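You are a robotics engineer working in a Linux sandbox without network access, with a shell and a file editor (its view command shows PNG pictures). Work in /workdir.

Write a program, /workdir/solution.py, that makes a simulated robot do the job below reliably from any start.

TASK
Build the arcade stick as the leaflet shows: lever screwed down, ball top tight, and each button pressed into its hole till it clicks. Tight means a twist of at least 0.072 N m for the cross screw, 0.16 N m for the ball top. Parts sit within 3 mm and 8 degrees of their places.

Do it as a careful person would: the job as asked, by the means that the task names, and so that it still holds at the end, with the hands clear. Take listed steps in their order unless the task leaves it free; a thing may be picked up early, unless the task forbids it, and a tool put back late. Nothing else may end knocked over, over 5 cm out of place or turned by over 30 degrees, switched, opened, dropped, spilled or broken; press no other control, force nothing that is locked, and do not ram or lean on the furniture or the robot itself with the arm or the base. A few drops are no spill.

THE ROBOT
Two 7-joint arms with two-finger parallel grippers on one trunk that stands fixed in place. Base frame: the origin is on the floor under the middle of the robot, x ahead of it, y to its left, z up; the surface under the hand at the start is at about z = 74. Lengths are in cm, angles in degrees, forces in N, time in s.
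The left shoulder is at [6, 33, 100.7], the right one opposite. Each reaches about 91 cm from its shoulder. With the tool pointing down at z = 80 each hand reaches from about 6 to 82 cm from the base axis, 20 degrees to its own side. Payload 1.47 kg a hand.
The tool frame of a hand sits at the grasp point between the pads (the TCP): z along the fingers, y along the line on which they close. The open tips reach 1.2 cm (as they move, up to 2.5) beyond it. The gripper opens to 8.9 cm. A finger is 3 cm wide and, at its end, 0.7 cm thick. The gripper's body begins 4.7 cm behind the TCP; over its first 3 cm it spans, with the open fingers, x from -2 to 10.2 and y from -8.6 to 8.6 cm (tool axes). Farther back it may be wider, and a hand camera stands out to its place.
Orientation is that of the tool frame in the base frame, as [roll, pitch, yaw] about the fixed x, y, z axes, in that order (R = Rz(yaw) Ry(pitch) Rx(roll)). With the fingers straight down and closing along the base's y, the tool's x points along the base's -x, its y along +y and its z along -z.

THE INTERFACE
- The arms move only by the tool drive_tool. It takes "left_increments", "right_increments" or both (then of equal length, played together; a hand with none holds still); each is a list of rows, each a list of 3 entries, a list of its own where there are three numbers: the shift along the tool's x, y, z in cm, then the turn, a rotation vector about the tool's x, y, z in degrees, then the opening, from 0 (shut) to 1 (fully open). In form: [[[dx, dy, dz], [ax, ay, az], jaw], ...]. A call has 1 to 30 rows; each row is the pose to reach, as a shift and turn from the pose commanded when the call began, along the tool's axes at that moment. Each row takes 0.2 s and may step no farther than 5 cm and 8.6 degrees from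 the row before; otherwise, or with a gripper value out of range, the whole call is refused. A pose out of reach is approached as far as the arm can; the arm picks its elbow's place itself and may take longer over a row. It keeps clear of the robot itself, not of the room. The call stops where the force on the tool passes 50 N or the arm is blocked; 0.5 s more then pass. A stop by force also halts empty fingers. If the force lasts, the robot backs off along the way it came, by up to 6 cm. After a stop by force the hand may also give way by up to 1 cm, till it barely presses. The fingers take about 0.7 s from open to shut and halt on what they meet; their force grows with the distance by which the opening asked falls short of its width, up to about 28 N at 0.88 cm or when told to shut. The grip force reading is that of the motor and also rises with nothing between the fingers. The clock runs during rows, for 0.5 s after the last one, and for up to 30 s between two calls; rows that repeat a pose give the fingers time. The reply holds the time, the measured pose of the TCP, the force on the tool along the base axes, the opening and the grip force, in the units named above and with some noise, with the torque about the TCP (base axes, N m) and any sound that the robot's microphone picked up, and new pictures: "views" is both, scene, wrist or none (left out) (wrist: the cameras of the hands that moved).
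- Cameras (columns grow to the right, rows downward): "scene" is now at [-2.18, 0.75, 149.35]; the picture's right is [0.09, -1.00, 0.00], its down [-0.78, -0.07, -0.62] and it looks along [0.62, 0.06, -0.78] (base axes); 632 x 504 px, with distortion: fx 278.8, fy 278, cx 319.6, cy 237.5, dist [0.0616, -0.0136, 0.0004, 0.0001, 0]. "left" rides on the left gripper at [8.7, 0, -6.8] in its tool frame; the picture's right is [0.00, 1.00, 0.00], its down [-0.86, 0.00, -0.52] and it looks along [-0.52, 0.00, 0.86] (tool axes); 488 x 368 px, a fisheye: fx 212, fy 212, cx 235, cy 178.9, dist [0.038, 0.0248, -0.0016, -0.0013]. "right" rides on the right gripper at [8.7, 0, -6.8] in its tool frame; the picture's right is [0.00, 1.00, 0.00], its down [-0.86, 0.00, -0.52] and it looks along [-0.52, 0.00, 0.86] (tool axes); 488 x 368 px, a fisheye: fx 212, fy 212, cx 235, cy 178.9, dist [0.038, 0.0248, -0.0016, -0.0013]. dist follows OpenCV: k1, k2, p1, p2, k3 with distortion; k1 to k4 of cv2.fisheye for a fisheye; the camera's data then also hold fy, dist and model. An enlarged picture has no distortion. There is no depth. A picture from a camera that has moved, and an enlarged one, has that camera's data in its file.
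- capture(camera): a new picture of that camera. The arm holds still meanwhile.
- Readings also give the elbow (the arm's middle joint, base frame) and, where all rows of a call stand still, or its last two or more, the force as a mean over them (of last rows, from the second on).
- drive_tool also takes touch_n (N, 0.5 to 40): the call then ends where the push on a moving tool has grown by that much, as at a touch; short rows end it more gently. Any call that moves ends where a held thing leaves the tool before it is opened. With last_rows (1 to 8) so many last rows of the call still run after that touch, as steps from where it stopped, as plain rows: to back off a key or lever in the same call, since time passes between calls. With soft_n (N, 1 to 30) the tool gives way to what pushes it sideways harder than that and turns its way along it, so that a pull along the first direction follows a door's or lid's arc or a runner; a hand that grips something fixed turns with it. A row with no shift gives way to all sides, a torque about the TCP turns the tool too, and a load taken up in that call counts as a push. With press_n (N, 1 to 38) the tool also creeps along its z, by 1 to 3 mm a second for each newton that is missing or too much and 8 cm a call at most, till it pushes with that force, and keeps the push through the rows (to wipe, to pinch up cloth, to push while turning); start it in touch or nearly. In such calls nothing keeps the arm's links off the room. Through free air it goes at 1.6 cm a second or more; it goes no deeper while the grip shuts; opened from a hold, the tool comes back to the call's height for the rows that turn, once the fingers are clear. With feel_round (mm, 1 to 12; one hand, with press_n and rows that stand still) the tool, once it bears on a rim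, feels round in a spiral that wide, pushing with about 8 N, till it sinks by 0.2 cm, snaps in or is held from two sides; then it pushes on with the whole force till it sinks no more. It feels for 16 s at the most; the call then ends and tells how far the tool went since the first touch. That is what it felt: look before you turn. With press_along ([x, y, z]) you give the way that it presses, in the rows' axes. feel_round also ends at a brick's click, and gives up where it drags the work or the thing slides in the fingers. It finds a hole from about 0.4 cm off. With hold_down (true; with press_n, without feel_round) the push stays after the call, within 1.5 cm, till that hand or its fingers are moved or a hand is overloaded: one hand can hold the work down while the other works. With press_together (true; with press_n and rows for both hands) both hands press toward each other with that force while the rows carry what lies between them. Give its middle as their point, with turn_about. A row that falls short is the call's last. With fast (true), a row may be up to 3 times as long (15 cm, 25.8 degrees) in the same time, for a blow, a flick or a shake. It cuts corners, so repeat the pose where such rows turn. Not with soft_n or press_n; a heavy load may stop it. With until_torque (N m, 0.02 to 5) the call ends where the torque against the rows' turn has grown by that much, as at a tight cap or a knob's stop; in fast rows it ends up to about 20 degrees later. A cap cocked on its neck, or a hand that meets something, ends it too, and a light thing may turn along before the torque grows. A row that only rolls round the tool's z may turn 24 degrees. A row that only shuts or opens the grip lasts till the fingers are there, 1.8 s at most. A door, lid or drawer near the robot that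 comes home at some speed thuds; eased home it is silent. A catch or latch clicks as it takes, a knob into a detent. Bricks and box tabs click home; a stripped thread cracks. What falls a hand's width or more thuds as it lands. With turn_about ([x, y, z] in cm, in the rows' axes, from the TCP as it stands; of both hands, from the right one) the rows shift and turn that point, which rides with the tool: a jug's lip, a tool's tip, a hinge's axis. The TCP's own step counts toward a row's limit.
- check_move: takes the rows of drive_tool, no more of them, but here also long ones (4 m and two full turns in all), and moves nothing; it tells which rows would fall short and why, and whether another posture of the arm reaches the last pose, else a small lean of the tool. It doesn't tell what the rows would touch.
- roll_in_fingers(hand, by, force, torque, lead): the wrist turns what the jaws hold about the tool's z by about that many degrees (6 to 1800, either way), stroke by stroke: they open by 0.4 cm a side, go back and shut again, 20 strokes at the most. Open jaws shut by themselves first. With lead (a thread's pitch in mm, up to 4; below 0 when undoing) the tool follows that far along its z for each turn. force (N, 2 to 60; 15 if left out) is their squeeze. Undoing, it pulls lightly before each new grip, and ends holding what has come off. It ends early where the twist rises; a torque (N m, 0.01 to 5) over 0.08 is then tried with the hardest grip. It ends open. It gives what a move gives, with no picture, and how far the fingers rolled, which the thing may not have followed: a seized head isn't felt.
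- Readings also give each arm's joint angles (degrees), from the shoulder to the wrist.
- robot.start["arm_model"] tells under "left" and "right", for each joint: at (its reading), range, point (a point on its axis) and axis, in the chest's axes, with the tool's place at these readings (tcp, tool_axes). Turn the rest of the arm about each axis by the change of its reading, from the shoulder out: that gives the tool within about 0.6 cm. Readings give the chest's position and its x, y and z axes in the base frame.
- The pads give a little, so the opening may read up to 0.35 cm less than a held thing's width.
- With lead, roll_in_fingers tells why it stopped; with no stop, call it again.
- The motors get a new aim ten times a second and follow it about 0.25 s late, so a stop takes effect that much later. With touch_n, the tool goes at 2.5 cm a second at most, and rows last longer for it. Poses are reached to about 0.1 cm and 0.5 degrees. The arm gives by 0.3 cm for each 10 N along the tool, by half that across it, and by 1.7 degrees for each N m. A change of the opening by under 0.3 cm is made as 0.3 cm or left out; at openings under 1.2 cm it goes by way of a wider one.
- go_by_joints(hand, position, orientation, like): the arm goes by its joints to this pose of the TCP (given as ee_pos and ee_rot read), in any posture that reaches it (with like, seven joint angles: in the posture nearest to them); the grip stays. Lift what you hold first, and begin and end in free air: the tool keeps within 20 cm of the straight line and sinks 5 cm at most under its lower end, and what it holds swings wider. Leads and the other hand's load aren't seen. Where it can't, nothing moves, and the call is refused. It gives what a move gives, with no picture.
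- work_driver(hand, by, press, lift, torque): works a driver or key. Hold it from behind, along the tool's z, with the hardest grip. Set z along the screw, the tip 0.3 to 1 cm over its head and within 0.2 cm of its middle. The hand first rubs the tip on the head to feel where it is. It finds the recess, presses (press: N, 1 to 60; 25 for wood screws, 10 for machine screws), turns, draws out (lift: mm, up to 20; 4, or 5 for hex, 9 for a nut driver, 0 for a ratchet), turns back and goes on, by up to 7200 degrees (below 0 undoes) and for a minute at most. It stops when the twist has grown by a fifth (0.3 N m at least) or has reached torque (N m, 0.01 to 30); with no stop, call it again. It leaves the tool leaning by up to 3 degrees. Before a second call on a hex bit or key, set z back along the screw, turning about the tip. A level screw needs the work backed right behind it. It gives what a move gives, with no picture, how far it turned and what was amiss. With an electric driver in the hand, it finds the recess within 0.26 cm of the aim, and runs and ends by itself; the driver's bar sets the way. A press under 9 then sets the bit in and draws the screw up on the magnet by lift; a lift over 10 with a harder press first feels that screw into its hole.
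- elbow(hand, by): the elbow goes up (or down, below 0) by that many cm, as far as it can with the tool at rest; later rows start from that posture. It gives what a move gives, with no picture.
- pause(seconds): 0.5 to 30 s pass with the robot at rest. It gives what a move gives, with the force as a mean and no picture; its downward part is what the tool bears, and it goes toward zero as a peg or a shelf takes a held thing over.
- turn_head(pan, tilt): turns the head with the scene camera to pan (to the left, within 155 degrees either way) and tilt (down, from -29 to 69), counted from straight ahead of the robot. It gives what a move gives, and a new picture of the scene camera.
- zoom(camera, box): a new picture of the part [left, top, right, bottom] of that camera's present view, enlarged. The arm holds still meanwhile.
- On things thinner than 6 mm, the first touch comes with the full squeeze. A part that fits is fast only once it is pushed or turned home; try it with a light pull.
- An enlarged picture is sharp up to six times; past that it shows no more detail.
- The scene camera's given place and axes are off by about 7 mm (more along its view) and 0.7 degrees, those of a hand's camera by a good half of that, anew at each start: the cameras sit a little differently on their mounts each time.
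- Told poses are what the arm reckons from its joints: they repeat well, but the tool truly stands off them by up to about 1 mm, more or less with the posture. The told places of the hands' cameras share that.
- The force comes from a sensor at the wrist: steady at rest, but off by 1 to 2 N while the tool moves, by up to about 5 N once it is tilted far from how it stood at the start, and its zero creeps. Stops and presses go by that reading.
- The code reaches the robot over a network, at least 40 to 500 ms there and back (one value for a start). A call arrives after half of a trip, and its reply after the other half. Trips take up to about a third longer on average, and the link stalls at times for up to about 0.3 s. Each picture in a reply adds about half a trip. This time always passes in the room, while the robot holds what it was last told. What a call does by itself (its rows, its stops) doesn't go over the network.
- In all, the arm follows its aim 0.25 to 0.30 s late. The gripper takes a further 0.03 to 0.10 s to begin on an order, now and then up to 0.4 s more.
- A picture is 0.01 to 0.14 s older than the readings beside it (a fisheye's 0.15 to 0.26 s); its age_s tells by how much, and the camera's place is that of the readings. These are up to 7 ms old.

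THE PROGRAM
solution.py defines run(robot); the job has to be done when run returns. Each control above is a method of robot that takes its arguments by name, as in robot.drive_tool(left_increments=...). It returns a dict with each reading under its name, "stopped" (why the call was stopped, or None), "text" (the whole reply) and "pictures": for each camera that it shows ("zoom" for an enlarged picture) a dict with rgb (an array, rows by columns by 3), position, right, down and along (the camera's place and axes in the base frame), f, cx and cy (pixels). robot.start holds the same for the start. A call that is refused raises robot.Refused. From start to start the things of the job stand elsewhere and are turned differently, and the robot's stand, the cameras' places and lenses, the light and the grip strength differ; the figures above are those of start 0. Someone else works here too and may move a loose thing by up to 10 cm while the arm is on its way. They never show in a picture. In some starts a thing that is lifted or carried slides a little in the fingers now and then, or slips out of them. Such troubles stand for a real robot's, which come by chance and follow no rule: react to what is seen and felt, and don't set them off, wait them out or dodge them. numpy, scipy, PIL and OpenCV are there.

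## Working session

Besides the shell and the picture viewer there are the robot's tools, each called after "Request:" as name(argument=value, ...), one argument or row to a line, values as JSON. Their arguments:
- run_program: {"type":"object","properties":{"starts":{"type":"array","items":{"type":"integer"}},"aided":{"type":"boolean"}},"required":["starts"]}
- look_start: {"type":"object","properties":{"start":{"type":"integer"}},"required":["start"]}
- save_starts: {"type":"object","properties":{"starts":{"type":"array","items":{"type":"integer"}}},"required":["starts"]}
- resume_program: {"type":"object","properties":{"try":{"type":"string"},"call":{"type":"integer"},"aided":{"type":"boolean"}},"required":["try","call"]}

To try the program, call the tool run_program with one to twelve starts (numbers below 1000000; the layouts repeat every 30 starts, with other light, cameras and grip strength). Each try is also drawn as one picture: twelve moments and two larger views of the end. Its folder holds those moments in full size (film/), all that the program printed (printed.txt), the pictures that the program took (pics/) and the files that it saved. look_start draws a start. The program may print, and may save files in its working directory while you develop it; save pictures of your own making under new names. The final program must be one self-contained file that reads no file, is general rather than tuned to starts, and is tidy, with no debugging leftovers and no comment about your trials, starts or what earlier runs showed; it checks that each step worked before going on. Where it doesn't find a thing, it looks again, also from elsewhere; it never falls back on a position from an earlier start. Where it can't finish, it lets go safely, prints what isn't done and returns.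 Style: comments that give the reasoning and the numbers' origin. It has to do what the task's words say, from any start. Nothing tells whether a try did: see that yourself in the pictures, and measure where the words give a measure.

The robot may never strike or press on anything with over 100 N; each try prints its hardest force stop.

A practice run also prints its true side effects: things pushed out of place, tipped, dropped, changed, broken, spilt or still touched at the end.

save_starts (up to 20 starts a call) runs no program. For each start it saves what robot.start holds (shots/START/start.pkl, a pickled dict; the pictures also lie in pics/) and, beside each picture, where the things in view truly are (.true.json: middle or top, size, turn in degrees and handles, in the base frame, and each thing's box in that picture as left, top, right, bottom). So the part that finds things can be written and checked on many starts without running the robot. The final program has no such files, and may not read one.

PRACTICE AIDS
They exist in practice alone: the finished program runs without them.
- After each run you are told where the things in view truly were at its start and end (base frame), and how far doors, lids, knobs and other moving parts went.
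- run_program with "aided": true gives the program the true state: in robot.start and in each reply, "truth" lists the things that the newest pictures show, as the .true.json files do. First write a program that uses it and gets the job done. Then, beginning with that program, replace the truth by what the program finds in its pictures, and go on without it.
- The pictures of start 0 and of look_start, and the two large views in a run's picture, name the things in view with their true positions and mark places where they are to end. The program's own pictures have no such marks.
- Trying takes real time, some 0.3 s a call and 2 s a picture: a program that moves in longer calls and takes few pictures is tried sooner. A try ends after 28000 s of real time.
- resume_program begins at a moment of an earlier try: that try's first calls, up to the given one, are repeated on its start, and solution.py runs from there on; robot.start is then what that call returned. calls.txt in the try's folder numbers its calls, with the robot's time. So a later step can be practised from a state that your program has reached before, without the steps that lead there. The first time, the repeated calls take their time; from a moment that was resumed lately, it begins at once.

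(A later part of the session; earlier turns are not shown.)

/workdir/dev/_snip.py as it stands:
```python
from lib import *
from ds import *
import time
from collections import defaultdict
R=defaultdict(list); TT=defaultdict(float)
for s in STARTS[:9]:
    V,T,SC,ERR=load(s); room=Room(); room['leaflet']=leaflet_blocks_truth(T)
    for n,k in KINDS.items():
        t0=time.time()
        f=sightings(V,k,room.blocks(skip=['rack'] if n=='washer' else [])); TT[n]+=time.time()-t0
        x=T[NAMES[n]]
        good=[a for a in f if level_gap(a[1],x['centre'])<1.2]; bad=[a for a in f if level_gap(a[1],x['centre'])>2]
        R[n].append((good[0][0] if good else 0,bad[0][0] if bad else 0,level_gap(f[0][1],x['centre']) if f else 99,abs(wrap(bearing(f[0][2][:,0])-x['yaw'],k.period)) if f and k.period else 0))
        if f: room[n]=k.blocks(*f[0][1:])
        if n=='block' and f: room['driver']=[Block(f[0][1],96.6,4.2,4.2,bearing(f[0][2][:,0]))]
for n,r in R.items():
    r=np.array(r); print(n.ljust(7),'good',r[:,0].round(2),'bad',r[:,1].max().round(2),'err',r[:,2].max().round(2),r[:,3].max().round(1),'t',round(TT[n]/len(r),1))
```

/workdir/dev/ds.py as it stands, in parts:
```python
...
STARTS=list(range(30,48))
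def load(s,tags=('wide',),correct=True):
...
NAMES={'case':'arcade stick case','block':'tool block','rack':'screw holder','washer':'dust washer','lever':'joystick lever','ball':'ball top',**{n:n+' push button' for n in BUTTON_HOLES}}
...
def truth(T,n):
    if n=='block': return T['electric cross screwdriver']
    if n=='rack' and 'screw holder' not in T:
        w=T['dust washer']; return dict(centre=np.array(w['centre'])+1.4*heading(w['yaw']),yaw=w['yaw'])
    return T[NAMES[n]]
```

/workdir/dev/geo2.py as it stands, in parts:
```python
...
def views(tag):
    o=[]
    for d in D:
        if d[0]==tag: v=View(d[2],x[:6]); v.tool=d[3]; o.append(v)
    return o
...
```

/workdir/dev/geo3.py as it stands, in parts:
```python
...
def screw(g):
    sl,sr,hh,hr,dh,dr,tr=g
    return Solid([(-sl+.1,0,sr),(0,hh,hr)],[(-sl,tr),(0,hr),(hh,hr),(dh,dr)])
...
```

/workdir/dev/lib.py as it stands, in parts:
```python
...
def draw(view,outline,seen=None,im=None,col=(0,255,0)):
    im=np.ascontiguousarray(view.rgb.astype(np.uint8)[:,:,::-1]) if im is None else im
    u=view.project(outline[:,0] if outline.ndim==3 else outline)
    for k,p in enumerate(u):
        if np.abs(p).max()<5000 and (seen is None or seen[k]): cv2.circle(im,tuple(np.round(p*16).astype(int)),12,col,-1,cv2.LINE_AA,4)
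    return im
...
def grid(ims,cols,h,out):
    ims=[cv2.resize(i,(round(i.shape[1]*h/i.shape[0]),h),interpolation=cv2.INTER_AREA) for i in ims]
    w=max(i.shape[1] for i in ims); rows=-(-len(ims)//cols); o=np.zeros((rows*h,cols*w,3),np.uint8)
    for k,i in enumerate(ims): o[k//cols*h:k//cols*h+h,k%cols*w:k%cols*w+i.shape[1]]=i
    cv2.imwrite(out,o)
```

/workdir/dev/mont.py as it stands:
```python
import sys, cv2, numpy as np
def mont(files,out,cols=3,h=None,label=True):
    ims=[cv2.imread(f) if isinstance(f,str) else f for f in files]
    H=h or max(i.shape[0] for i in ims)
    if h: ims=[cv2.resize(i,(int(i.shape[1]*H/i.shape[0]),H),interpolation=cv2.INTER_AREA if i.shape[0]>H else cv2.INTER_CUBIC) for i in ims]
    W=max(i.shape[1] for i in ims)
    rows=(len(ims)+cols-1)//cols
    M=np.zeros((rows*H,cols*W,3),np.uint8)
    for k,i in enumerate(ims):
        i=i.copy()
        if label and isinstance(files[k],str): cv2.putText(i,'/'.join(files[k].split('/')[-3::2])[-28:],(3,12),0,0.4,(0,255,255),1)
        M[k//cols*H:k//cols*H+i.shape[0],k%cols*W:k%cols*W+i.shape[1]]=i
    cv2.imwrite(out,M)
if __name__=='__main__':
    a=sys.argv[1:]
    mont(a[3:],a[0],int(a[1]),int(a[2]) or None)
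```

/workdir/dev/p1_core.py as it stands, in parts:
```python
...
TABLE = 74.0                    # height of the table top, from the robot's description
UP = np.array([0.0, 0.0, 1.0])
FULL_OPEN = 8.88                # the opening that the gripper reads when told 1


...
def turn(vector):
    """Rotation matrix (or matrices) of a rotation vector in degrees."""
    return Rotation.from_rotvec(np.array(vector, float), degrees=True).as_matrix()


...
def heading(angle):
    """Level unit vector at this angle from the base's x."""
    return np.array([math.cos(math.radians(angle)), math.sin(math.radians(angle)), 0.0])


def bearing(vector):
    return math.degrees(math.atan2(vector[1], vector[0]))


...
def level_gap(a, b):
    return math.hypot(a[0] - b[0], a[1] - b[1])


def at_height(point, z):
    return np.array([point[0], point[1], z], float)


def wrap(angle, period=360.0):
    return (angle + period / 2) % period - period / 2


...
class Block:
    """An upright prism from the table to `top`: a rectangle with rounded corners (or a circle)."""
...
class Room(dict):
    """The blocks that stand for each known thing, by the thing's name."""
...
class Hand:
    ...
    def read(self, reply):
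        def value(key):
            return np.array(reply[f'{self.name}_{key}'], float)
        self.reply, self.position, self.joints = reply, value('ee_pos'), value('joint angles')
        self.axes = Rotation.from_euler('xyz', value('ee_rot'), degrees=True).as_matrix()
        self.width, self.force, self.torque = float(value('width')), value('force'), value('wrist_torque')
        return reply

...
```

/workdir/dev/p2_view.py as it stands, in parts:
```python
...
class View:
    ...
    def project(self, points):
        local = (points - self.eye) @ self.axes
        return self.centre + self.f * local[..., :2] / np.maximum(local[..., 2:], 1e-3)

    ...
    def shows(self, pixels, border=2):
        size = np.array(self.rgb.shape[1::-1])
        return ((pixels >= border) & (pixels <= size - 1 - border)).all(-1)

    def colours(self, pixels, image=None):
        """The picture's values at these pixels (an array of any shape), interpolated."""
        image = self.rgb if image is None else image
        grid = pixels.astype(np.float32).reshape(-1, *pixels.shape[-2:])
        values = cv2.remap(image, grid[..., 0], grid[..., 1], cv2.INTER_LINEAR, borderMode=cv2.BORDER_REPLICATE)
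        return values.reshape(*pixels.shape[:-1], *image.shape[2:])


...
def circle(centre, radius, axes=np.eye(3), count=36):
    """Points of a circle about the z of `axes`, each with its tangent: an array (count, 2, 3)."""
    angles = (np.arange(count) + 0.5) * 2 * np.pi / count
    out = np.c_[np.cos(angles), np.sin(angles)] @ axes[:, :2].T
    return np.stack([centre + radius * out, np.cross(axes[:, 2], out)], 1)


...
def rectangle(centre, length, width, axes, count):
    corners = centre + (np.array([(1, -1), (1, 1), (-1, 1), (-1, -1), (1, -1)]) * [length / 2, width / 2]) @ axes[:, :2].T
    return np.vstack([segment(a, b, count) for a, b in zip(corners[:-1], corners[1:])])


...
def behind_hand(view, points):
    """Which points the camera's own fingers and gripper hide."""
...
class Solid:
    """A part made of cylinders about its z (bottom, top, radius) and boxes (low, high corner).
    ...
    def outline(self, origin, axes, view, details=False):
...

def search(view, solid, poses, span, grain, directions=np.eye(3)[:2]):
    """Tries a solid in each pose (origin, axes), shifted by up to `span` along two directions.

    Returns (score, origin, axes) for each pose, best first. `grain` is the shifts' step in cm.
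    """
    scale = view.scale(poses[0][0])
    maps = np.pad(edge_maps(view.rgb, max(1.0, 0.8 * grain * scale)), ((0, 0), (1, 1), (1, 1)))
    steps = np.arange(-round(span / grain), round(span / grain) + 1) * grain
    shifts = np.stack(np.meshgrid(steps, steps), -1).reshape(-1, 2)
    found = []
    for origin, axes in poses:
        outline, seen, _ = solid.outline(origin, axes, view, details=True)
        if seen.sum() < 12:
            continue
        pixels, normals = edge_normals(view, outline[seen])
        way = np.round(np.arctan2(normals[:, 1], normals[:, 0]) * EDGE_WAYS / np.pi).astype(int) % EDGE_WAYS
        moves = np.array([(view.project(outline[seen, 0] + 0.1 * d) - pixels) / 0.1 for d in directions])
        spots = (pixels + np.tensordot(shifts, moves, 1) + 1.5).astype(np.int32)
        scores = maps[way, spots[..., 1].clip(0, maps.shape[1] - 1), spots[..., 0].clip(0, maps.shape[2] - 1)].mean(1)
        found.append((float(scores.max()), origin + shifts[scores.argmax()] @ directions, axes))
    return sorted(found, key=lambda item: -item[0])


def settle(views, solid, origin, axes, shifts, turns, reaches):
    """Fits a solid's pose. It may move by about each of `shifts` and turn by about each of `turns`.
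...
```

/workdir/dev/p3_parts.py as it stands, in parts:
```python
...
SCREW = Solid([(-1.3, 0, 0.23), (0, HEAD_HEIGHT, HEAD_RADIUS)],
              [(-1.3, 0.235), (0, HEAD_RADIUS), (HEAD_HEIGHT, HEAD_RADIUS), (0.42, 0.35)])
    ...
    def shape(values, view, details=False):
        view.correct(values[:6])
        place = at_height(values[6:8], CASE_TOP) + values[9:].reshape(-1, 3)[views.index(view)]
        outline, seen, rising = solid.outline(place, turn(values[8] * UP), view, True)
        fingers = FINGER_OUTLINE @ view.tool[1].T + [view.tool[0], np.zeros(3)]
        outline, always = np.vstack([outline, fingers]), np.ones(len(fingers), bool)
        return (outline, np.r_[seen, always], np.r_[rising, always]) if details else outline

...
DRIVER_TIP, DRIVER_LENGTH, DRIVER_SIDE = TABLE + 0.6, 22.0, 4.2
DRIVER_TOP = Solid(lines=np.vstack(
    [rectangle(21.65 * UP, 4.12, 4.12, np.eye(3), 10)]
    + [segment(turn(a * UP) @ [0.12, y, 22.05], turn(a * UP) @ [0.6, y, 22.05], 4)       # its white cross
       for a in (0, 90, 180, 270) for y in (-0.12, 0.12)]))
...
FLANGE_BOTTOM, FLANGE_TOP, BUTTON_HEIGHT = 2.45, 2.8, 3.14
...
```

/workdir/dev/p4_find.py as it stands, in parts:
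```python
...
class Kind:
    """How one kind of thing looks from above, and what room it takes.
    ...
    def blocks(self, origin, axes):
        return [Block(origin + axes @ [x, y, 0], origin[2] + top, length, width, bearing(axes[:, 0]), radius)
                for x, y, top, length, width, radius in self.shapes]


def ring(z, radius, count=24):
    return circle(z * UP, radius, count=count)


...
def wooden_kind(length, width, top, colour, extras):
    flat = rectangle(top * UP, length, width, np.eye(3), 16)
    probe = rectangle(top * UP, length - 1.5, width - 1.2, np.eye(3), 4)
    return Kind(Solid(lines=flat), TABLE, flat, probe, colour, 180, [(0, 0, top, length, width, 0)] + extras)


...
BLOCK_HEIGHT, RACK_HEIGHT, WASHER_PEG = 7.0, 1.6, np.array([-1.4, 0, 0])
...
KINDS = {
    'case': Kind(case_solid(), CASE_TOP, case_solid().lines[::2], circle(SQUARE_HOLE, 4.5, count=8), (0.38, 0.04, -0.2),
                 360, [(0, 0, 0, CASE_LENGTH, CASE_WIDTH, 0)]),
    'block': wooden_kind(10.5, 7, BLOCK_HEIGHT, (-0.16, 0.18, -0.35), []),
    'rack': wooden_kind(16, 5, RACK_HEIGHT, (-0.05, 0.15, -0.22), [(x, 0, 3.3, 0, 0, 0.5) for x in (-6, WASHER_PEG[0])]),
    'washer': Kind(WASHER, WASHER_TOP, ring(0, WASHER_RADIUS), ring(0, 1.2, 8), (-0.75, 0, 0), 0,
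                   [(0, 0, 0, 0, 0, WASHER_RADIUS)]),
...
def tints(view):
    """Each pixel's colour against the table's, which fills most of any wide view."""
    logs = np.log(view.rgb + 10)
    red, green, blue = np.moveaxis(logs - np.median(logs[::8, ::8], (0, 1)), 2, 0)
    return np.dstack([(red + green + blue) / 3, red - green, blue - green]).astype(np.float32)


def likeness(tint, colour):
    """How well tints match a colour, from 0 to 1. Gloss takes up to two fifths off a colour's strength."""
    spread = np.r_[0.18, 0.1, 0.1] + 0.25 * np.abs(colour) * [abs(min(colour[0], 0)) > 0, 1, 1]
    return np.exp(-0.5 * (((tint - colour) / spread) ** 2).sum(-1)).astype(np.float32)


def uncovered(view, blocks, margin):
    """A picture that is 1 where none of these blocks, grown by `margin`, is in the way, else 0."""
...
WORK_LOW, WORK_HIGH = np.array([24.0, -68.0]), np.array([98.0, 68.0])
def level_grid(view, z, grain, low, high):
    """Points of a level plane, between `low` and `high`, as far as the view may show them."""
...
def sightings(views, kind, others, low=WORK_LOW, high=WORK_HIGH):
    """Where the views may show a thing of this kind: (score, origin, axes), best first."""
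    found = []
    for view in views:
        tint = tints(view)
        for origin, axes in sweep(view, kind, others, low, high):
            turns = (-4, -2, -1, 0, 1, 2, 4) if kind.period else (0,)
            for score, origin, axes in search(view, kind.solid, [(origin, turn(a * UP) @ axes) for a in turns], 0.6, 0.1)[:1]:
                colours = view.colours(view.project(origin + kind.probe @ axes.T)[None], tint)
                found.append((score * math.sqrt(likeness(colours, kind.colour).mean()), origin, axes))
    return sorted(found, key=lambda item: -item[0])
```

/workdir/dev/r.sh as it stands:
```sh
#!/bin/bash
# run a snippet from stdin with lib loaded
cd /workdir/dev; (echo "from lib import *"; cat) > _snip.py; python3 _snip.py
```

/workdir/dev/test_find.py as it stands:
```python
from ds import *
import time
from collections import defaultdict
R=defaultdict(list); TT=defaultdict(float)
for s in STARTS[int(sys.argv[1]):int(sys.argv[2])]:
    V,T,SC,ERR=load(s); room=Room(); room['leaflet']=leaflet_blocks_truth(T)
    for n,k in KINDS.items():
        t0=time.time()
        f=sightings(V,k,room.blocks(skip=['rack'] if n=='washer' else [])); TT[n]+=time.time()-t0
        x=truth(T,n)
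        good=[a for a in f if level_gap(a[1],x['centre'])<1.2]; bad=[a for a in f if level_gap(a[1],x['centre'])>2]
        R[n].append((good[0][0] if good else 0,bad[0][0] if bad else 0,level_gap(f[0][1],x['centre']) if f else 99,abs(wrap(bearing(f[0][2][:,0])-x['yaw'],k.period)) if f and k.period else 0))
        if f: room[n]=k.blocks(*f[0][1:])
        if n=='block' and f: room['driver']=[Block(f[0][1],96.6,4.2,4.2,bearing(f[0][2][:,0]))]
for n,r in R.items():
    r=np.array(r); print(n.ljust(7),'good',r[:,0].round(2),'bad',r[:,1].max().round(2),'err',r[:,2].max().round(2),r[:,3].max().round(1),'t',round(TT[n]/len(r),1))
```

```bash
cd /workdir/dev; cat >> p4_find.py <<'E'


# The leaflet is an A3 sheet that leans back by 27 degrees. Its frame lies in the middle of its lower edge.
LEAFLET_AXES = turn([63, 0, 0])
LEAFLET = Solid(lines=rectangle(14.85 * LEAFLET_AXES[:, 1], 42, 29.7, LEAFLET_AXES, 24), rising=-1)


def leaflet_blocks(origin, axes):
    """Steps that enclose the sheet and the stand behind it, 0.5 to spare."""
    steps = np.linspace(0, 29.7, 9)[:, None] * LEAFLET_AXES[:, 1]
    return [Block(origin + axes[:, 1] * (front[1] + 20) / 2, TABLE + top[2], 42, 20 - front[1], bearing(axes[:, 0]), 0.5)
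            for front, top in zip(steps[:-1], steps[1:])]


def find_leaflet(overview, views):
    """The leaflet's pose: roughly from the head camera, which sees all of it, then from the hands' views."""
    poses = [(np.array([x, y, TABLE]), turn(yaw * UP))
             for x in range(72, 100, 8) for y in range(-40, 41, 8) for yaw in range(-120, -59, 3)]
    score, origin, axes = search(overview, LEAFLET, poses, 4, 0.4)[0]
    origin, axes, _ = settle([overview], LEAFLET, origin, axes, LEVEL, [2 * UP], (0.8, 0.4))
    found = [item for view in views for item in search(view, LEAFLET, [(origin, turn(a * UP) @ axes) for a in (-1, 0, 1)], 3, 0.15)]
    for _, place, turned in sorted(found, key=lambda item: -item[0])[:1]:
        origin, axes, _ = settle(views, LEAFLET, origin + (place - origin) @ axes[:, 1] * axes[:, 1], turned,
                                 2 * LEVEL, [2 * UP], (2.5, 1.0, 0.5))
    return score, origin, axes


def specks(views, blocks, low=WORK_LOW, high=WORK_HIGH):
    """Places where something as small as a screw lies on the bare table: (strength, place), best first."""
    found, grain = [], 0.1
    for view in views:
        points = level_grid(view, TABLE + 0.35, grain, low - 3, high + 3)
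        if min(points.shape[:2]) < 30:
            continue
        pixels = view.project(points)
        tint = view.colours(pixels, tints(view))
        free = view.colours(pixels, uncovered(view, blocks, 0.45)) * view.shows(pixels, 6)
        # A median over 3 cm keeps shadows and edges, and wipes out a screw.
        light = np.clip(128 + 100 * tint[..., 0], 0, 255).astype(np.uint8)
        plain = (cv2.medianBlur(light, 31).astype(np.float32) - 128) / 100
        odd = np.abs(tint[..., 0] - plain)
        strength = cv2.GaussianBlur(odd * free, (0, 0), 0.35 / grain)
        peaks = (strength == ndimage.maximum_filter(strength, 15)) & (strength > 0.03)
        round_about = np.round(circle(np.zeros(3), 1.6 / grain, count=16)[:, 0, :2]).astype(int)
        for peak in np.argwhere(peaks):
            rows, columns = np.clip(peak + round_about, 0, np.array(free.shape) - 1).T
            bare = (odd[rows, columns] < 0.1) & (np.abs(tint[rows, columns]) < [0.5, 0.08, 0.08]).all(1)
            place = points[tuple(peak)]
            if (low <= place[:2]).all() and (place[:2] <= high).all() and not behind_hand(view, place + ring(0, 1.0, 8)[:, 0]).any():
                found.append((strength[tuple(peak)] * bare.mean() ** 2, place))
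    return sorted(found, key=lambda item: -item[0])
E
python3 - <<'E'
s=open('/workdir/dev/p1_core.py').read()
s=s.replace("UP = np.array([0.0, 0.0, 1.0])\n","UP = np.array([0.0, 0.0, 1.0])\nLEVEL = np.eye(3)[:2]           # the two level directions\n")
open('/workdir/dev/p1_core.py','w').write(s)
s=open('/workdir/dev/p2_view.py').read()
s=s.replace("directions=np.eye(3)[:2]","directions=LEVEL")
open('/workdir/dev/p2_view.py','w').write(s)
E
cat > /tmp/t.py <<'E'
import sys; sys.path.insert(0,'/workdir/dev')
from ds import *
import time
DK=Kind(DRIVER_TOP,DRIVER_TIP,DRIVER_TOP.lines,rectangle(21.65*UP,2.4,2.4,np.eye(3),2),(-0.3,-0.6,-0.4),90,[])
for s in STARTS[int(sys.argv[1]):int(sys.argv[2])]:
    V,T,SC,ERR=load(s); S=load(s,('scene',))[0][0]; V0=load(s,correct=False)[0]
    t0=time.time(); sc,o,A=find_leaflet(S,V0); t1=time.time()-t0
    l=T.get('arcade stick leaflet'); e=l and ((o-(at_height(l['centre'],74)-9.65*turn(l['yaw']*UP)[:,1]))@A)[:2].round(1)
    f=sightings([S],DK,[]); d=T['electric cross screwdriver']; fc=sightings([S],KINDS['case'],[]); c=T['arcade stick case']
    print(s,'leaf',round(sc,2),e,l and round(wrap(bearing(A[:,0])-l['yaw']),1),round(t1,1),'drv',[round(a[0],2) for a in f],(f[0][1]-d['centre'])[:2].round(1),round(wrap(bearing(f[0][2][:,0])-d['yaw'],90)),'case',[round(a[0],2) for a in fc],(fc[0][1]-c['centre'])[:2].round(1),round(wrap(bearing(fc[0][2][:,0])-c['yaw'])))
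    room=Room(); room['leaflet']=leaflet_blocks(o,A)
    for n,k in KINDS.items():
        x=truth(T,n); room[n]=k.blocks(at_height(x['centre'],k.z),turn(x['yaw']*UP))
    room['driver']=[Block(d['centre'],96.6,4.2,4.2,d['yaw']),Block(d['centre'],85.4,1,7.6,d['yaw'])]
    t0=time.time(); f=specks(V,room.blocks())
    print('    screws',[[round(float(a[0]),3) for a in f if level_gap(a[1],x['centre'])<1] for x in SC],[(round(float(a[0]),3),a[1][:2].round().tolist()) for a in f if all(level_gap(a[1],x['centre'])>1 for x in SC)][:2],round(time.time()-t0,1))
E
python3 /tmp/t.py 0 9 > /tmp/o1 2>&1 & python3 /tmp/t.py 9 18 > /tmp/o2 2>&1; wait; cat /tmp/o1 /tmp/o2
```

```text
30 leaf 0.51 [-0.1  0.1] 0.1 1.0 drv [0.35, 0.14, 0.12] [1.  0.9] -2 case [0.71, 0.3, 0.29] [0.4 0.6] -1
    screws [[0.332, 0.3, 0.284], [0.267, 0.244]] [(0.059, [51.0, -33.0]), (0.05, [60.0, -24.0])] 0.3
31 leaf 0.71 [0.  0.7] -0.2 0.9 drv [0.12, 0.12, 0.09] [ -6.1 -61.6] 5 case [0.74, 0.31, 0.29] [-0.7  0.7] -1
    screws [[0.354], [0.363, 0.309, 0.176, 0.053]] [(0.281, [63.0, -0.0]), (0.058, [30.0, -62.0])] 0.3
32 leaf 0.56 [-0.1  0.4] -0.8 0.8 drv [0.35, 0.19, 0.17] [1.4 1.2] -1 case [0.68, 0.3, 0.28] [1.7 0.4] 1
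    screws [[0.4, 0.312], [0.351, 0.309, 0.265, 0.256]] [(0.057, [29.0, -62.0]), (0.051, [83.0, -62.0])] 0.3
33 leaf 0.57 [0.4 0. ] 0.6 0.9 drv [0.37, 0.19, 0.15] [2.  0.6] 1 case [0.68, 0.3, 0.28] [ 1.4 -0.3] -1
    screws [[0.36, 0.174], [0.321, 0.25]] [(0.058, [62.0, -42.0]), (0.055, [77.0, -27.0])] 0.3
34 leaf 0.68 [-0.2  0.7] -0.1 0.9 drv [0.34, 0.28, 0.1] [-0.3  0.5] 0 case [0.68, 0.3, 0.28] [0.5 0.3] 0
    screws [[0.335, 0.266], [0.438, 0.306, 0.247]] [(0.074, [67.0, -38.0]), (0.048, [75.0, -33.0])] 0.3
35 leaf 0.64 [-0.1  0.3] 0.2 0.8 drv [0.36, 0.22, 0.11] [ 0.  -0.1] 1 case [0.67, 0.33, 0.28] [ 0.4 -0.3] 0
    screws [[0.32, 0.207], [0.33, 0.256]] [(0.351, [56.0, 63.0]), (0.178, [85.0, 63.0])] 0.2
36 leaf 0.65 [0.8 0.4] -0.7 0.8 drv [0.35, 0.1, 0.09] [ 0.1 -1.7] -1 case [0.67, 0.3, 0.27] [-0.  -2.1] 0
    screws [[0.348, 0.338, 0.298, 0.238], [0.342, 0.296]] [(0.149, [86.0, 63.0]), (0.132, [56.0, 63.0])] 0.3
37 leaf 0.54 [-0.1  0.9] 0.3 0.8 drv [0.36, 0.25, 0.17] [1.6 0.9] 0 case [0.7, 0.3, 0.29] [1.4 0.1] -1
    screws [[0.367, 0.275, 0.265], [0.325, 0.257]] [(0.184, [56.0, 63.0]), (0.127, [42.0, 63.0])] 0.3
38 leaf 0.72 [-0.8  0.2] -0.4 0.9 drv [0.36, 0.27, 0.18] [-0.6 -0.7] -2 case [0.67, 0.3, 0.29] [ 0.1 -0.3] 0
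    screws [[0.286, 0.262, 0.039], [0.349, 0.29, 0.283]] [(0.178, [42.0, 59.0]), (0.119, [57.0, 58.0])] 0.3
39 leaf 0.46 [0.1 0.6] 1.0 1.0 drv [0.11, 0.08, 0.06] [-27.2 -56.1] 36 case [0.7, 0.3, 0.28] [1.1 0.9] 0
    screws [[0.312, 0.268, 0.252], [0.358, 0.292, 0.261]] [(0.094, [64.0, -7.0]), (0.093, [64.0, -3.0])] 0.3
40 leaf 0.5 [0.1 0.2] 0.6 1.0 drv [0.37, 0.19, 0.14] [3.3 2.3] 1 case [0.61, 0.29, 0.29] [2.8 0.5] -1
    screws [[0.382, 0.289], [0.368, 0.318, 0.297]] [(0.057, [49.0, -32.0]), (0.05, [74.0, -29.0])] 0.3
41 leaf 0.55 [-0.1  0.3] 1.2 0.9 drv [0.35, 0.29, 0.1] [ 1.5 -0.9] 2 case [0.69, 0.31, 0.29] [ 2.1 -1. ] 0
    screws [[0.314], [0.458, 0.294]] [(0.251, [49.0, 13.0]), (0.116, [69.0, -42.0])] 0.3
42 leaf 0.69 [-0.1 -0.2] -0.8 0.9 drv [0.3, 0.14, 0.13] [0.9 0.4] -2 case [0.69, 0.29, 0.29] [1.3 0.6] 1
    screws [[0.354, 0.298], [0.356, 0.269]] [(0.073, [55.0, -40.0]), (0.053, [54.0, -40.0])] 0.3
43 leaf 0.48 [0.2 0.6] 1.9 0.9 drv [0.36, 0.25, 0.19] [2.3 0.2] -2 case [0.73, 0.32, 0.3] [ 2.5 -0.2] 0
    screws [[0.45, 0.372, 0.309, 0.3], [0.327, 0.32]] [(0.078, [82.0, -20.0]), (0.078, [82.0, -21.0])] 0.3
44 leaf 0.56 [-0.2  0.3] -0.2 0.9 drv [0.35, 0.19, 0.11] [-0.   0.3] 1 case [0.69, 0.33, 0.27] [0.4 0.5] 0
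    screws [[0.425, 0.378], [0.348, 0.223]] [(0.122, [33.0, -52.0]), (0.122, [30.0, -52.0])] 0.3
45 leaf 0.6 [-0.3  0.7] 0.4 0.8 drv [0.34, 0.12, 0.09] [-1.  -1.1] 0 case [0.62, 0.3, 0.27] [-1.3 -0.3] 1
    screws [[0.276, 0.26, 0.127], [0.34, 0.336, 0.256]] [(0.064, [45.0, 7.0]), (0.059, [53.0, 7.0])] 0.3
46 leaf 0.57 [ 0.2 -0.2] 0.3 0.8 drv [0.38, 0.12, 0.09] [0.1 1.2] 2 case [0.7, 0.3, 0.27] [0.5 1. ] 1
    screws [[0.28, 0.225], [0.173, 0.171]] [(0.057, [68.0, -36.0]), (0.042, [75.0, 1.0])] 0.3
47 leaf 0.52 None None 0.9 drv [0.38, 0.12, 0.11] [0.2 0.8] 2 case [0.72, 0.3, 0.3] [0.  0.8] 0
    screws [[0.333, 0.303], [0.175, 0.174]] [(0.107, [32.0, -57.0]), (0.072, [53.0, -57.0])] 0.3
```

```bash
cd /workdir/dev; ./r.sh <<'E'
from ds import *
ims=[]
for s in (31,39,35):
    S,T,_,_=load(s,('scene',)); v=S[0]; d=T['electric cross screwdriver']
    o=at_height(d['centre'],DRIVER_TIP); A=turn(d['yaw']*UP)
    ims.append(draw(v,DRIVER_TOP.outline(o,A,v)))
for s in STARTS[:8]:
    V,T,_,_=load(s,('scene','wide')); d=T['electric cross screwdriver']; o=at_height(d['centre'],DRIVER_TIP); A=turn(d['yaw']*UP)
    for v in V[1:]:
        px=v.project(o+rectangle(21.65*UP,2.4,2.4,np.eye(3),2)[:,0]@A.T)
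        if v.shows(px).all(): print(s,np.median(v.colours(px[None],tints(v))[0],0))
grid(ims,3,504,'/tmp/a.png')
E
```

```text
30 [-0.481 -0.683 -0.45 ]
31 [-0.42  -0.608 -0.426]
32 [-0.415 -0.649 -0.44 ]
34 [-0.363 -0.606 -0.4  ]
```

View /tmp/a.png

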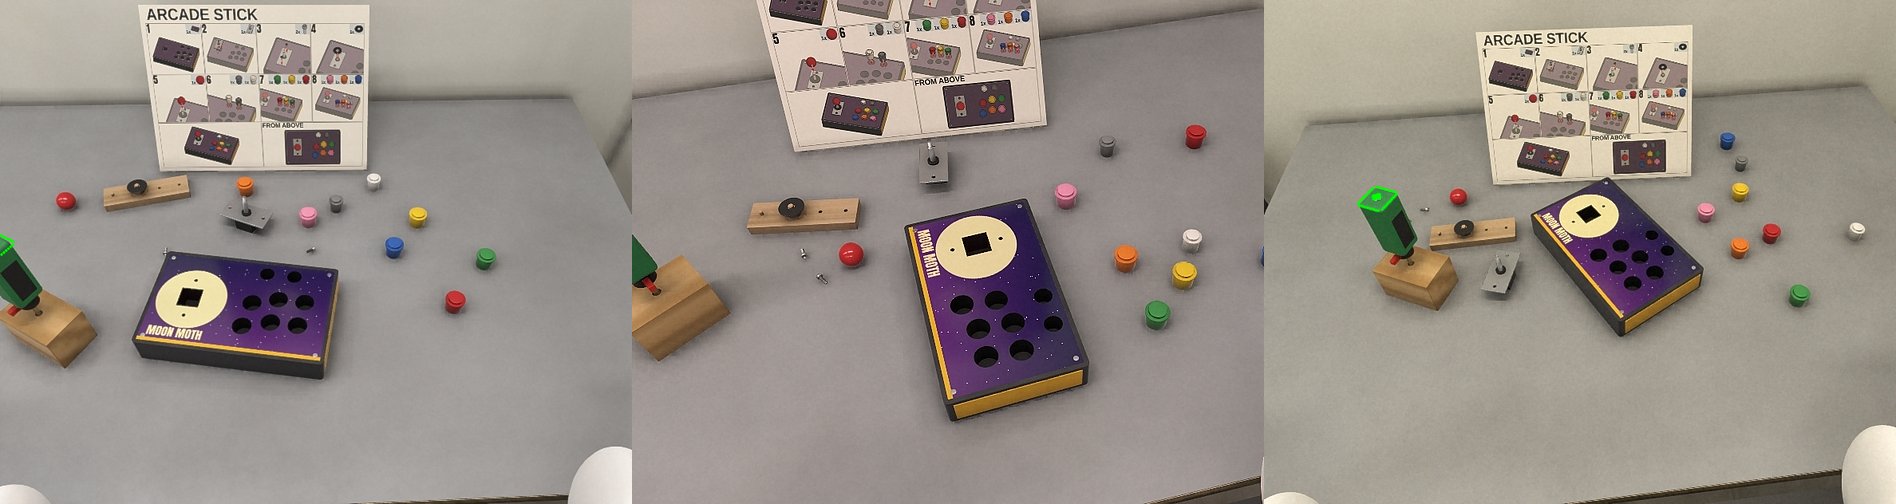

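```bash
cd /workdir/dev; python3 - <<'E'
s=open('p4_find.py').read()
s=s.replace('''                colours = view.colours(view.project(origin + kind.probe @ axes.T)[None], tint)
                found.append((score * math.sqrt(likeness(colours, kind.colour).mean()), origin, axes))''','''                origin, axes, share = settle([view], kind.solid, origin, axes, 0.2 * LEVEL, [UP] if kind.period else [], (0.15,))
                colours = view.colours(view.project(origin + kind.probe @ axes.T)[None], tint)
                found.append((score * share * math.sqrt(likeness(colours, kind.colour).mean()), origin, axes))''')
s=s.replace("""    'block': wooden_kind(10.5, 7, BLOCK_HEIGHT, (-0.16, 0.18, -0.35), []),
""","")
s=s.replace("""    'washer': Kind(""","""    'block': wooden_kind(10.5, 7, BLOCK_HEIGHT, (-0.16, 0.18, -0.35), []),
    'washer': Kind(""")
open('p4_find.py','w').write(s)
E
python3 test_find.py 0 9 > /tmp/o1 2>&1 & python3 test_find.py 9 18 > /tmp/o2 2>&1; wait; cat /tmp/o1 /tmp/o2; ls ../runs/01[789]_start1 ../runs/02[01]_start1 | grep -E "png|start" | tr '\n' ' '
./r.sh <<'E'
from ds import *
d=[]
for s in STARTS:
    V,T,SC,ERR=load(s,()); c=T['arcade stick case']
    for h,((C,CA),e) in ERR.items(): d.append((C-c['centre'])@CA)
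print(np.mean(d,0),np.std(d,0))
E
```

```text
case    good [0.7  0.74 0.66 0.63 0.61 0.73 0.64 0.73 0.56] bad 0.1 err 0.32 0.3 t 1.9
rack    good [0.7  0.67 0.66 0.68 0.7  0.67 0.7  0.75 0.68] bad 0.28 err 0.23 0.5 t 1.2
block   good [0.38 0.29 0.47 0.33 0.28 0.35 0.37 0.46 0.4 ] bad 0.29 err 1.16 0.7 t 0.8
washer  good [0.76 0.74 0.53 0.72 0.65 0.7  0.76 0.75 0.77] bad 0.23 err 0.26 0.0 t 1.1
lever   good [0.45 0.6  0.41 0.58 0.41 0.43 0.43 0.57 0.5 ] bad 0.11 err 0.24 0.5 t 1.3
white   good [0.61 0.65 0.57 0.61 0.58 0.58 0.59 0.56 0.56] bad 0.14 err 0.21 0.0 t 0.6
grey    good [0.34 0.44 0.29 0.33 0.41 0.38 0.18 0.3  0.38] bad 0.12 err 0.34 0.0 t 1.2
red     good [0.44 0.42 0.41 0.49 0.35 0.45 0.47 0.37 0.41] bad 0.34 err 0.23 0.0 t 0.5
yellow  good [0.52 0.52 0.46 0.53 0.5  0.52 0.45 0.52 0.4 ] bad 0.08 err 0.26 0.0 t 0.4
green   good [0.38 0.38 0.2  0.27 0.43 0.39 0.33 0.43 0.47] bad 0.03 err 0.23 0.0 t 0.4
blue    good [0.4  0.48 0.46 0.52 0.42 0.37 0.46 0.43 0.43] bad 0.0 err 0.26 0.0 t 0.4
orange  good [0.37 0.59 0.43 0.38 0.58 0.43 0.59 0.42 0.58] bad 0.05 err 0.23 0.0 t 0.4
pink    good [0.59 0.6  0.59 0.56 0.54 0.44 0.59 0.51 0.54] bad 0.11 err 0.2 0.0 t 0.5
ball    good [0.72 0.75 0.74 0.56 0.76 0.73 0.74 0.75 0.75] bad 0.0 err 0.22 0.0 t 0.4
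case    good [0.72 0.67 0.73 0.62 0.53 0.69 0.73 0.6  0.68] bad 0.09 err 0.39 0.7 t 1.9
rack    good [0.68 0.66 0.71 0.69 0.71 0.72 0.68 0.61 0.69] bad 0.24 err 0.39 0.5 t 1.2
block   good [0.41 0.42 0.4  0.27 0.39 0.45 0.38 0.33 0.32] bad 0.28 err 0.4 0.5 t 0.8
washer  good [0.76 0.78 0.73 0.69 0.65 0.68 0.71 0.66 0.78] bad 0.22 err 0.31 0.0 t 1.1
lever   good [0.36 0.52 0.45 0.44 0.64 0.57 0.47 0.44 0.37] bad 0.13 err 0.3 0.9 t 1.2
white   good [0.61 0.61 0.6  0.63 0.56 0.66 0.58 0.58 0.58] bad 0.11 err 0.25 0.0 t 0.6
grey    good [0.41 0.35 0.29 0.31 0.33 0.38 0.24 0.23 0.34] bad 0.13 err 0.62 0.0 t 1.2
red     good [0.61 0.49 0.48 0.44 0.38 0.37 0.43 0.42 0.48] bad 0.37 err 0.21 0.0 t 0.5
yellow  good [0.55 0.56 0.52 0.57 0.56 0.52 0.41 0.51 0.5 ] bad 0.06 err 0.27 0.0 t 0.4
green   good [0.38 0.39 0.35 0.53 0.41 0.39 0.5  0.32 0.41] bad 0.05 err 0.27 0.0 t 0.4
blue    good [0.47 0.35 0.45 0.44 0.49 0.5  0.49 0.39 0.36] bad 0.04 err 0.26 0.0 t 0.4
orange  good [0.5  0.56 0.55 0.44 0.44 0.38 0.56 0.5  0.57] bad 0.03 err 0.14 0.0 t 0.4
pink    good [0.57 0.54 0.6  0.53 0.58 0.59 0.61 0.54 0.6 ] bad 0.09 err 0.29 0.0 t 0.5
ball    good [0.75 0.72 0.77 0.74 0.76 0.75 0.72 0.74 0.74] bad 0.0 err 0.33 0.0 t 0.4
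../runs/017_start1: film.png m01_side.png m02_side.png m03_top.png m04_tip.png m05_held.png m06_over.png ../runs/018_start1: film.png m01_over.png ../runs/019_start1: film.png ../runs/020_start1: film.png ../runs/021_start1: film.png m01_washer.png m02_washer.png m03_over.png m04_down.png m05_done.png m06_ball.png m07_ball.png [-0.154  0.014  2.6  ] [0.069 0.089 0.   ]
```

```bash
cd /workdir/dev; ./r.sh <<'E'
from ds import *
k=KINDS['red']; cap=Solid(lines=ring(BUTTON_HEIGHT-.05,1.25,32)); R=[]
for s in STARTS:
    V,T,SC,ERR=load(s); r={'red':[],'ball':[]}
    for n in r:
        P=np.array(T[NAMES[n]]['centre'])
        for v in V:
            for sc,o,A in sightings([v],k,[],P[:2]-1.5,P[:2]+1.5)[:1]:
                b=search(v,Ball,[(at_height(o,75.74),A)],.8,.1)
                r[n].append((sc,search(v,cap,[(o,A)],.1,.1)[0][0],b[0][0]))
    print(s,*[(n,np.round(a,2).tolist()) for n,a in r.items()])
E
cd ../runs/017_start1; python3 ../../dev/mont.py /tmp/a.png 4 420 m04_tip.png m05_held.png m06_over.png ../018_start1/m01_over.png
```

```text
30 ('red', [[0.1, 0.18, 0.31], [0.37, 0.4, 0.71], [0.44, 0.6, 0.65]]) ('ball', [[0.34, 0.43, 0.75]])
31 ('red', [[0.36, 0.52, 0.43], [0.22, 0.43, 0.41], [0.34, 0.29, 0.42], [0.42, 0.49, 0.75]]) ('ball', [[0.31, 0.41, 0.76]])
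32 ('red', [[0.23, 0.32, 0.39], [0.39, 0.57, 0.56], [0.38, 0.5, 0.73]]) ('ball', [[0.27, 0.41, 0.76]])
33 ('red', [[0.47, 0.64, 0.61], [0.49, 0.59, 0.67]]) ('ball', [[0.16, 0.16, 0.39], [0.22, 0.47, 0.55], [0.31, 0.39, 0.67], [0.32, 0.37, 0.72]])
34 ('red', [[0.08, 0.2, 0.36], [0.26, 0.38, 0.6], [0.34, 0.56, 0.67], [0.11, 0.17, 0.32]]) ('ball', [[0.18, 0.38, 0.69], [0.3, 0.44, 0.77]])
35 ('red', [[0.41, 0.59, 0.61], [0.25, 0.36, 0.68], [0.45, 0.61, 0.54]]) ('ball', [[0.18, 0.49, 0.7], [0.31, 0.41, 0.75]])
36 ('red', [[0.28, 0.41, 0.41], [0.47, 0.42, 0.73], [0.32, 0.42, 0.41]]) ('ball', [[0.32, 0.4, 0.72], [0.29, 0.45, 0.77]])
37 ('red', [[0.24, 0.43, 0.53], [0.35, 0.46, 0.75]]) ('ball', [[0.21, 0.5, 0.75], [0.29, 0.43, 0.76]])
38 ('red', [[0.35, 0.42, 0.39], [0.41, 0.58, 0.6]]) ('ball', [[0.28, 0.45, 0.75], [0.29, 0.43, 0.72]])
39 ('red', [[0.59, 0.52, 0.73]]) ('ball', [[0.38, 0.48, 0.77], [0.2, 0.41, 0.75]])
40 ('red', [[0.5, 0.55, 0.7], [0.33, 0.46, 0.69], [0.4, 0.44, 0.39]]) ('ball', [[0.28, 0.43, 0.76], [0.15, 0.25, 0.49]])
41 ('red', [[0.06, 0.31, 0.34], [0.47, 0.56, 0.75]]) ('ball', [[0.28, 0.4, 0.77]])
42 ('red', [[0.32, 0.41, 0.37], [0.45, 0.52, 0.74]]) ('ball', [[0.31, 0.43, 0.76]])
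43 ('red', [[0.31, 0.39, 0.63], [0.37, 0.53, 0.73]]) ('ball', [[0.3, 0.39, 0.77]])
44 ('red', [[0.39, 0.32, 0.68], [0.14, 0.23, 0.37]]) ('ball', [[0.29, 0.41, 0.77]])
45 ('red', [[0.43, 0.38, 0.74], [0.06, 0.35, 0.3]]) ('ball', [[0.31, 0.39, 0.73]])
46 ('red', [[0.42, 0.58, 0.67], [0.41, 0.56, 0.66]]) ('ball', [[0.32, 0.37, 0.76]])
47 ('red', [[0.48, 0.43, 0.72]]) ('ball', [[0.26, 0.42, 0.76]])
```

View /tmp/a.png

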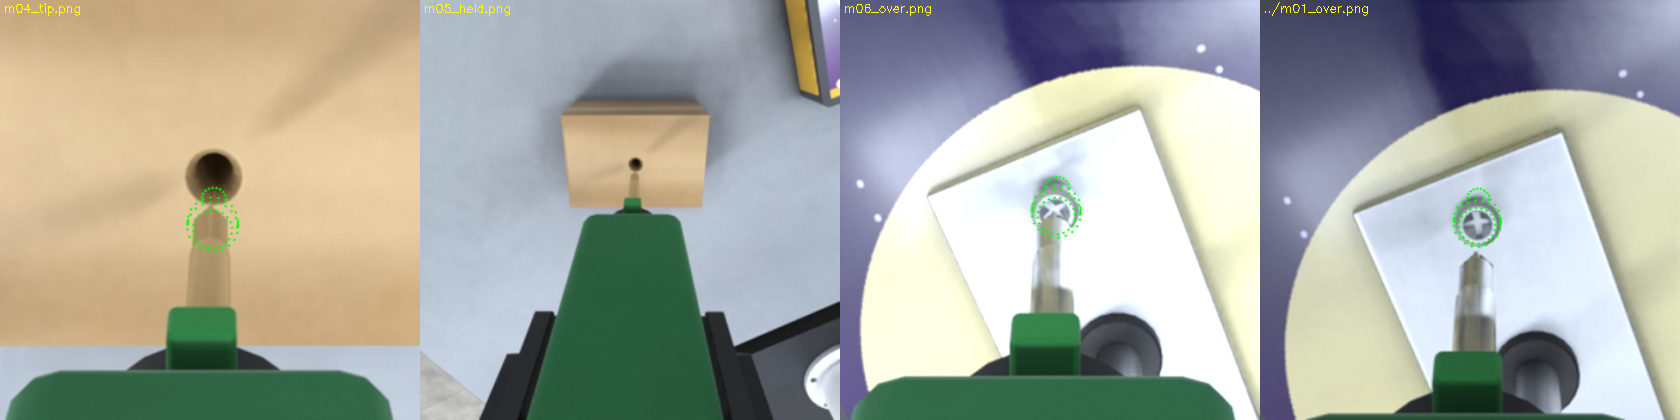

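```bash
cd /workdir/dev; ./r.sh <<'E'
from ds import *
import time
rng=np.random.default_rng(0); ims=[]; out=[]
def poses(place,yaws): return [(at_height(place,TABLE+.45)+.48*heading(a),turn(a*UP)@turn([0,80,0])) for a in yaws]
for s in STARTS:
    V,T,SC,ERR=load(s,('screw',))
    for v in V:
        P=min((np.array(x['centre']) for x in SC),key=lambda p:np.linalg.norm(v.project(p)-244))
        t0=time.time(); c=P+np.r_[rng.uniform(-.3,.3,2),0]
        r=search(v,SCREW,poses(c,range(0,360,8)),.5,.04)
        sc,o,A=r[0]; y=bearing(A[:,2]); other=max(a[0] for a in r if abs(wrap(bearing(a[2][:,2])-y))>50)
        o,A,q=settle([v],SCREW,o,A,np.diag([.1,.1,.02]),[5*UP],(.08,.05,.03))
        e=search(v,SCREW,poses(c+[0,0,0]+1.3*heading(y+90),range(0,360,8)),.2,.04)[0][0]
        out.append((sc,other,q,level_gap(o-.48*A[:,2],P),e,time.time()-t0))
        ol,seen,_=SCREW.outline(o,A,v,True); ims.append(draw(v,ol,seen)[84:404,84:404])
o=np.array(out); print(o.T.round(2)[:5]); print(o[:,5].mean())
grid(ims,9,200,'/tmp/a.png')
E
```

```text
[[0.32 0.29 0.29 0.32 0.37 0.37 0.33 0.33 0.35 0.33 0.35 0.3  0.35 0.3  0.33 0.32 0.34 0.33 0.3  0.33 0.36 0.32 0.32 0.32 0.38 0.34 0.32 0.31 0.31 0.33 0.32 0.33 0.31
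  0.32 0.4  0.39]
 [0.21 0.24 0.28 0.27 0.28 0.28 0.29 0.27 0.23 0.23 0.23 0.22 0.26 0.25 0.27 0.26 0.25 0.24 0.25 0.26 0.32 0.26 0.24 0.23 0.32 0.31 0.23 0.23 0.29 0.28 0.26 0.28 0.22
  0.26 0.25 0.3 ]
 [0.62 0.63 0.51 0.58 0.47 0.61 0.73 0.69 0.59 0.53 0.46 0.57 0.51 0.44 0.57 0.56 0.61 0.55 0.65 0.58 0.47 0.54 0.49 0.47 0.7  0.53 0.48 0.41 0.58 0.58 0.55 0.6  0.47
  0.49 0.65 0.66]
 [0.08 0.06 0.05 0.04 0.11 0.15 0.05 0.1  0.05 0.09 0.07 0.01 0.21 0.13 0.14 0.06 0.07 0.17 0.04 0.21 0.11 0.15 0.16 0.25 0.09 0.13 0.12 0.15 0.26 0.01 0.09 0.13 0.12
  0.05 0.16 0.06]
 [0.29 0.09 0.16 0.24 0.11 0.17 0.15 0.28 0.18 0.12 0.26 0.13 0.15 0.1  0.21 0.16 0.29 0.29 0.1  0.23 0.25 0.17 0.08 0.06 0.1  0.21 0.2  0.26 0.19 0.16 0.15 0.15 0.21
  0.31 0.28 0.1 ]]
0.21871097220314872
```

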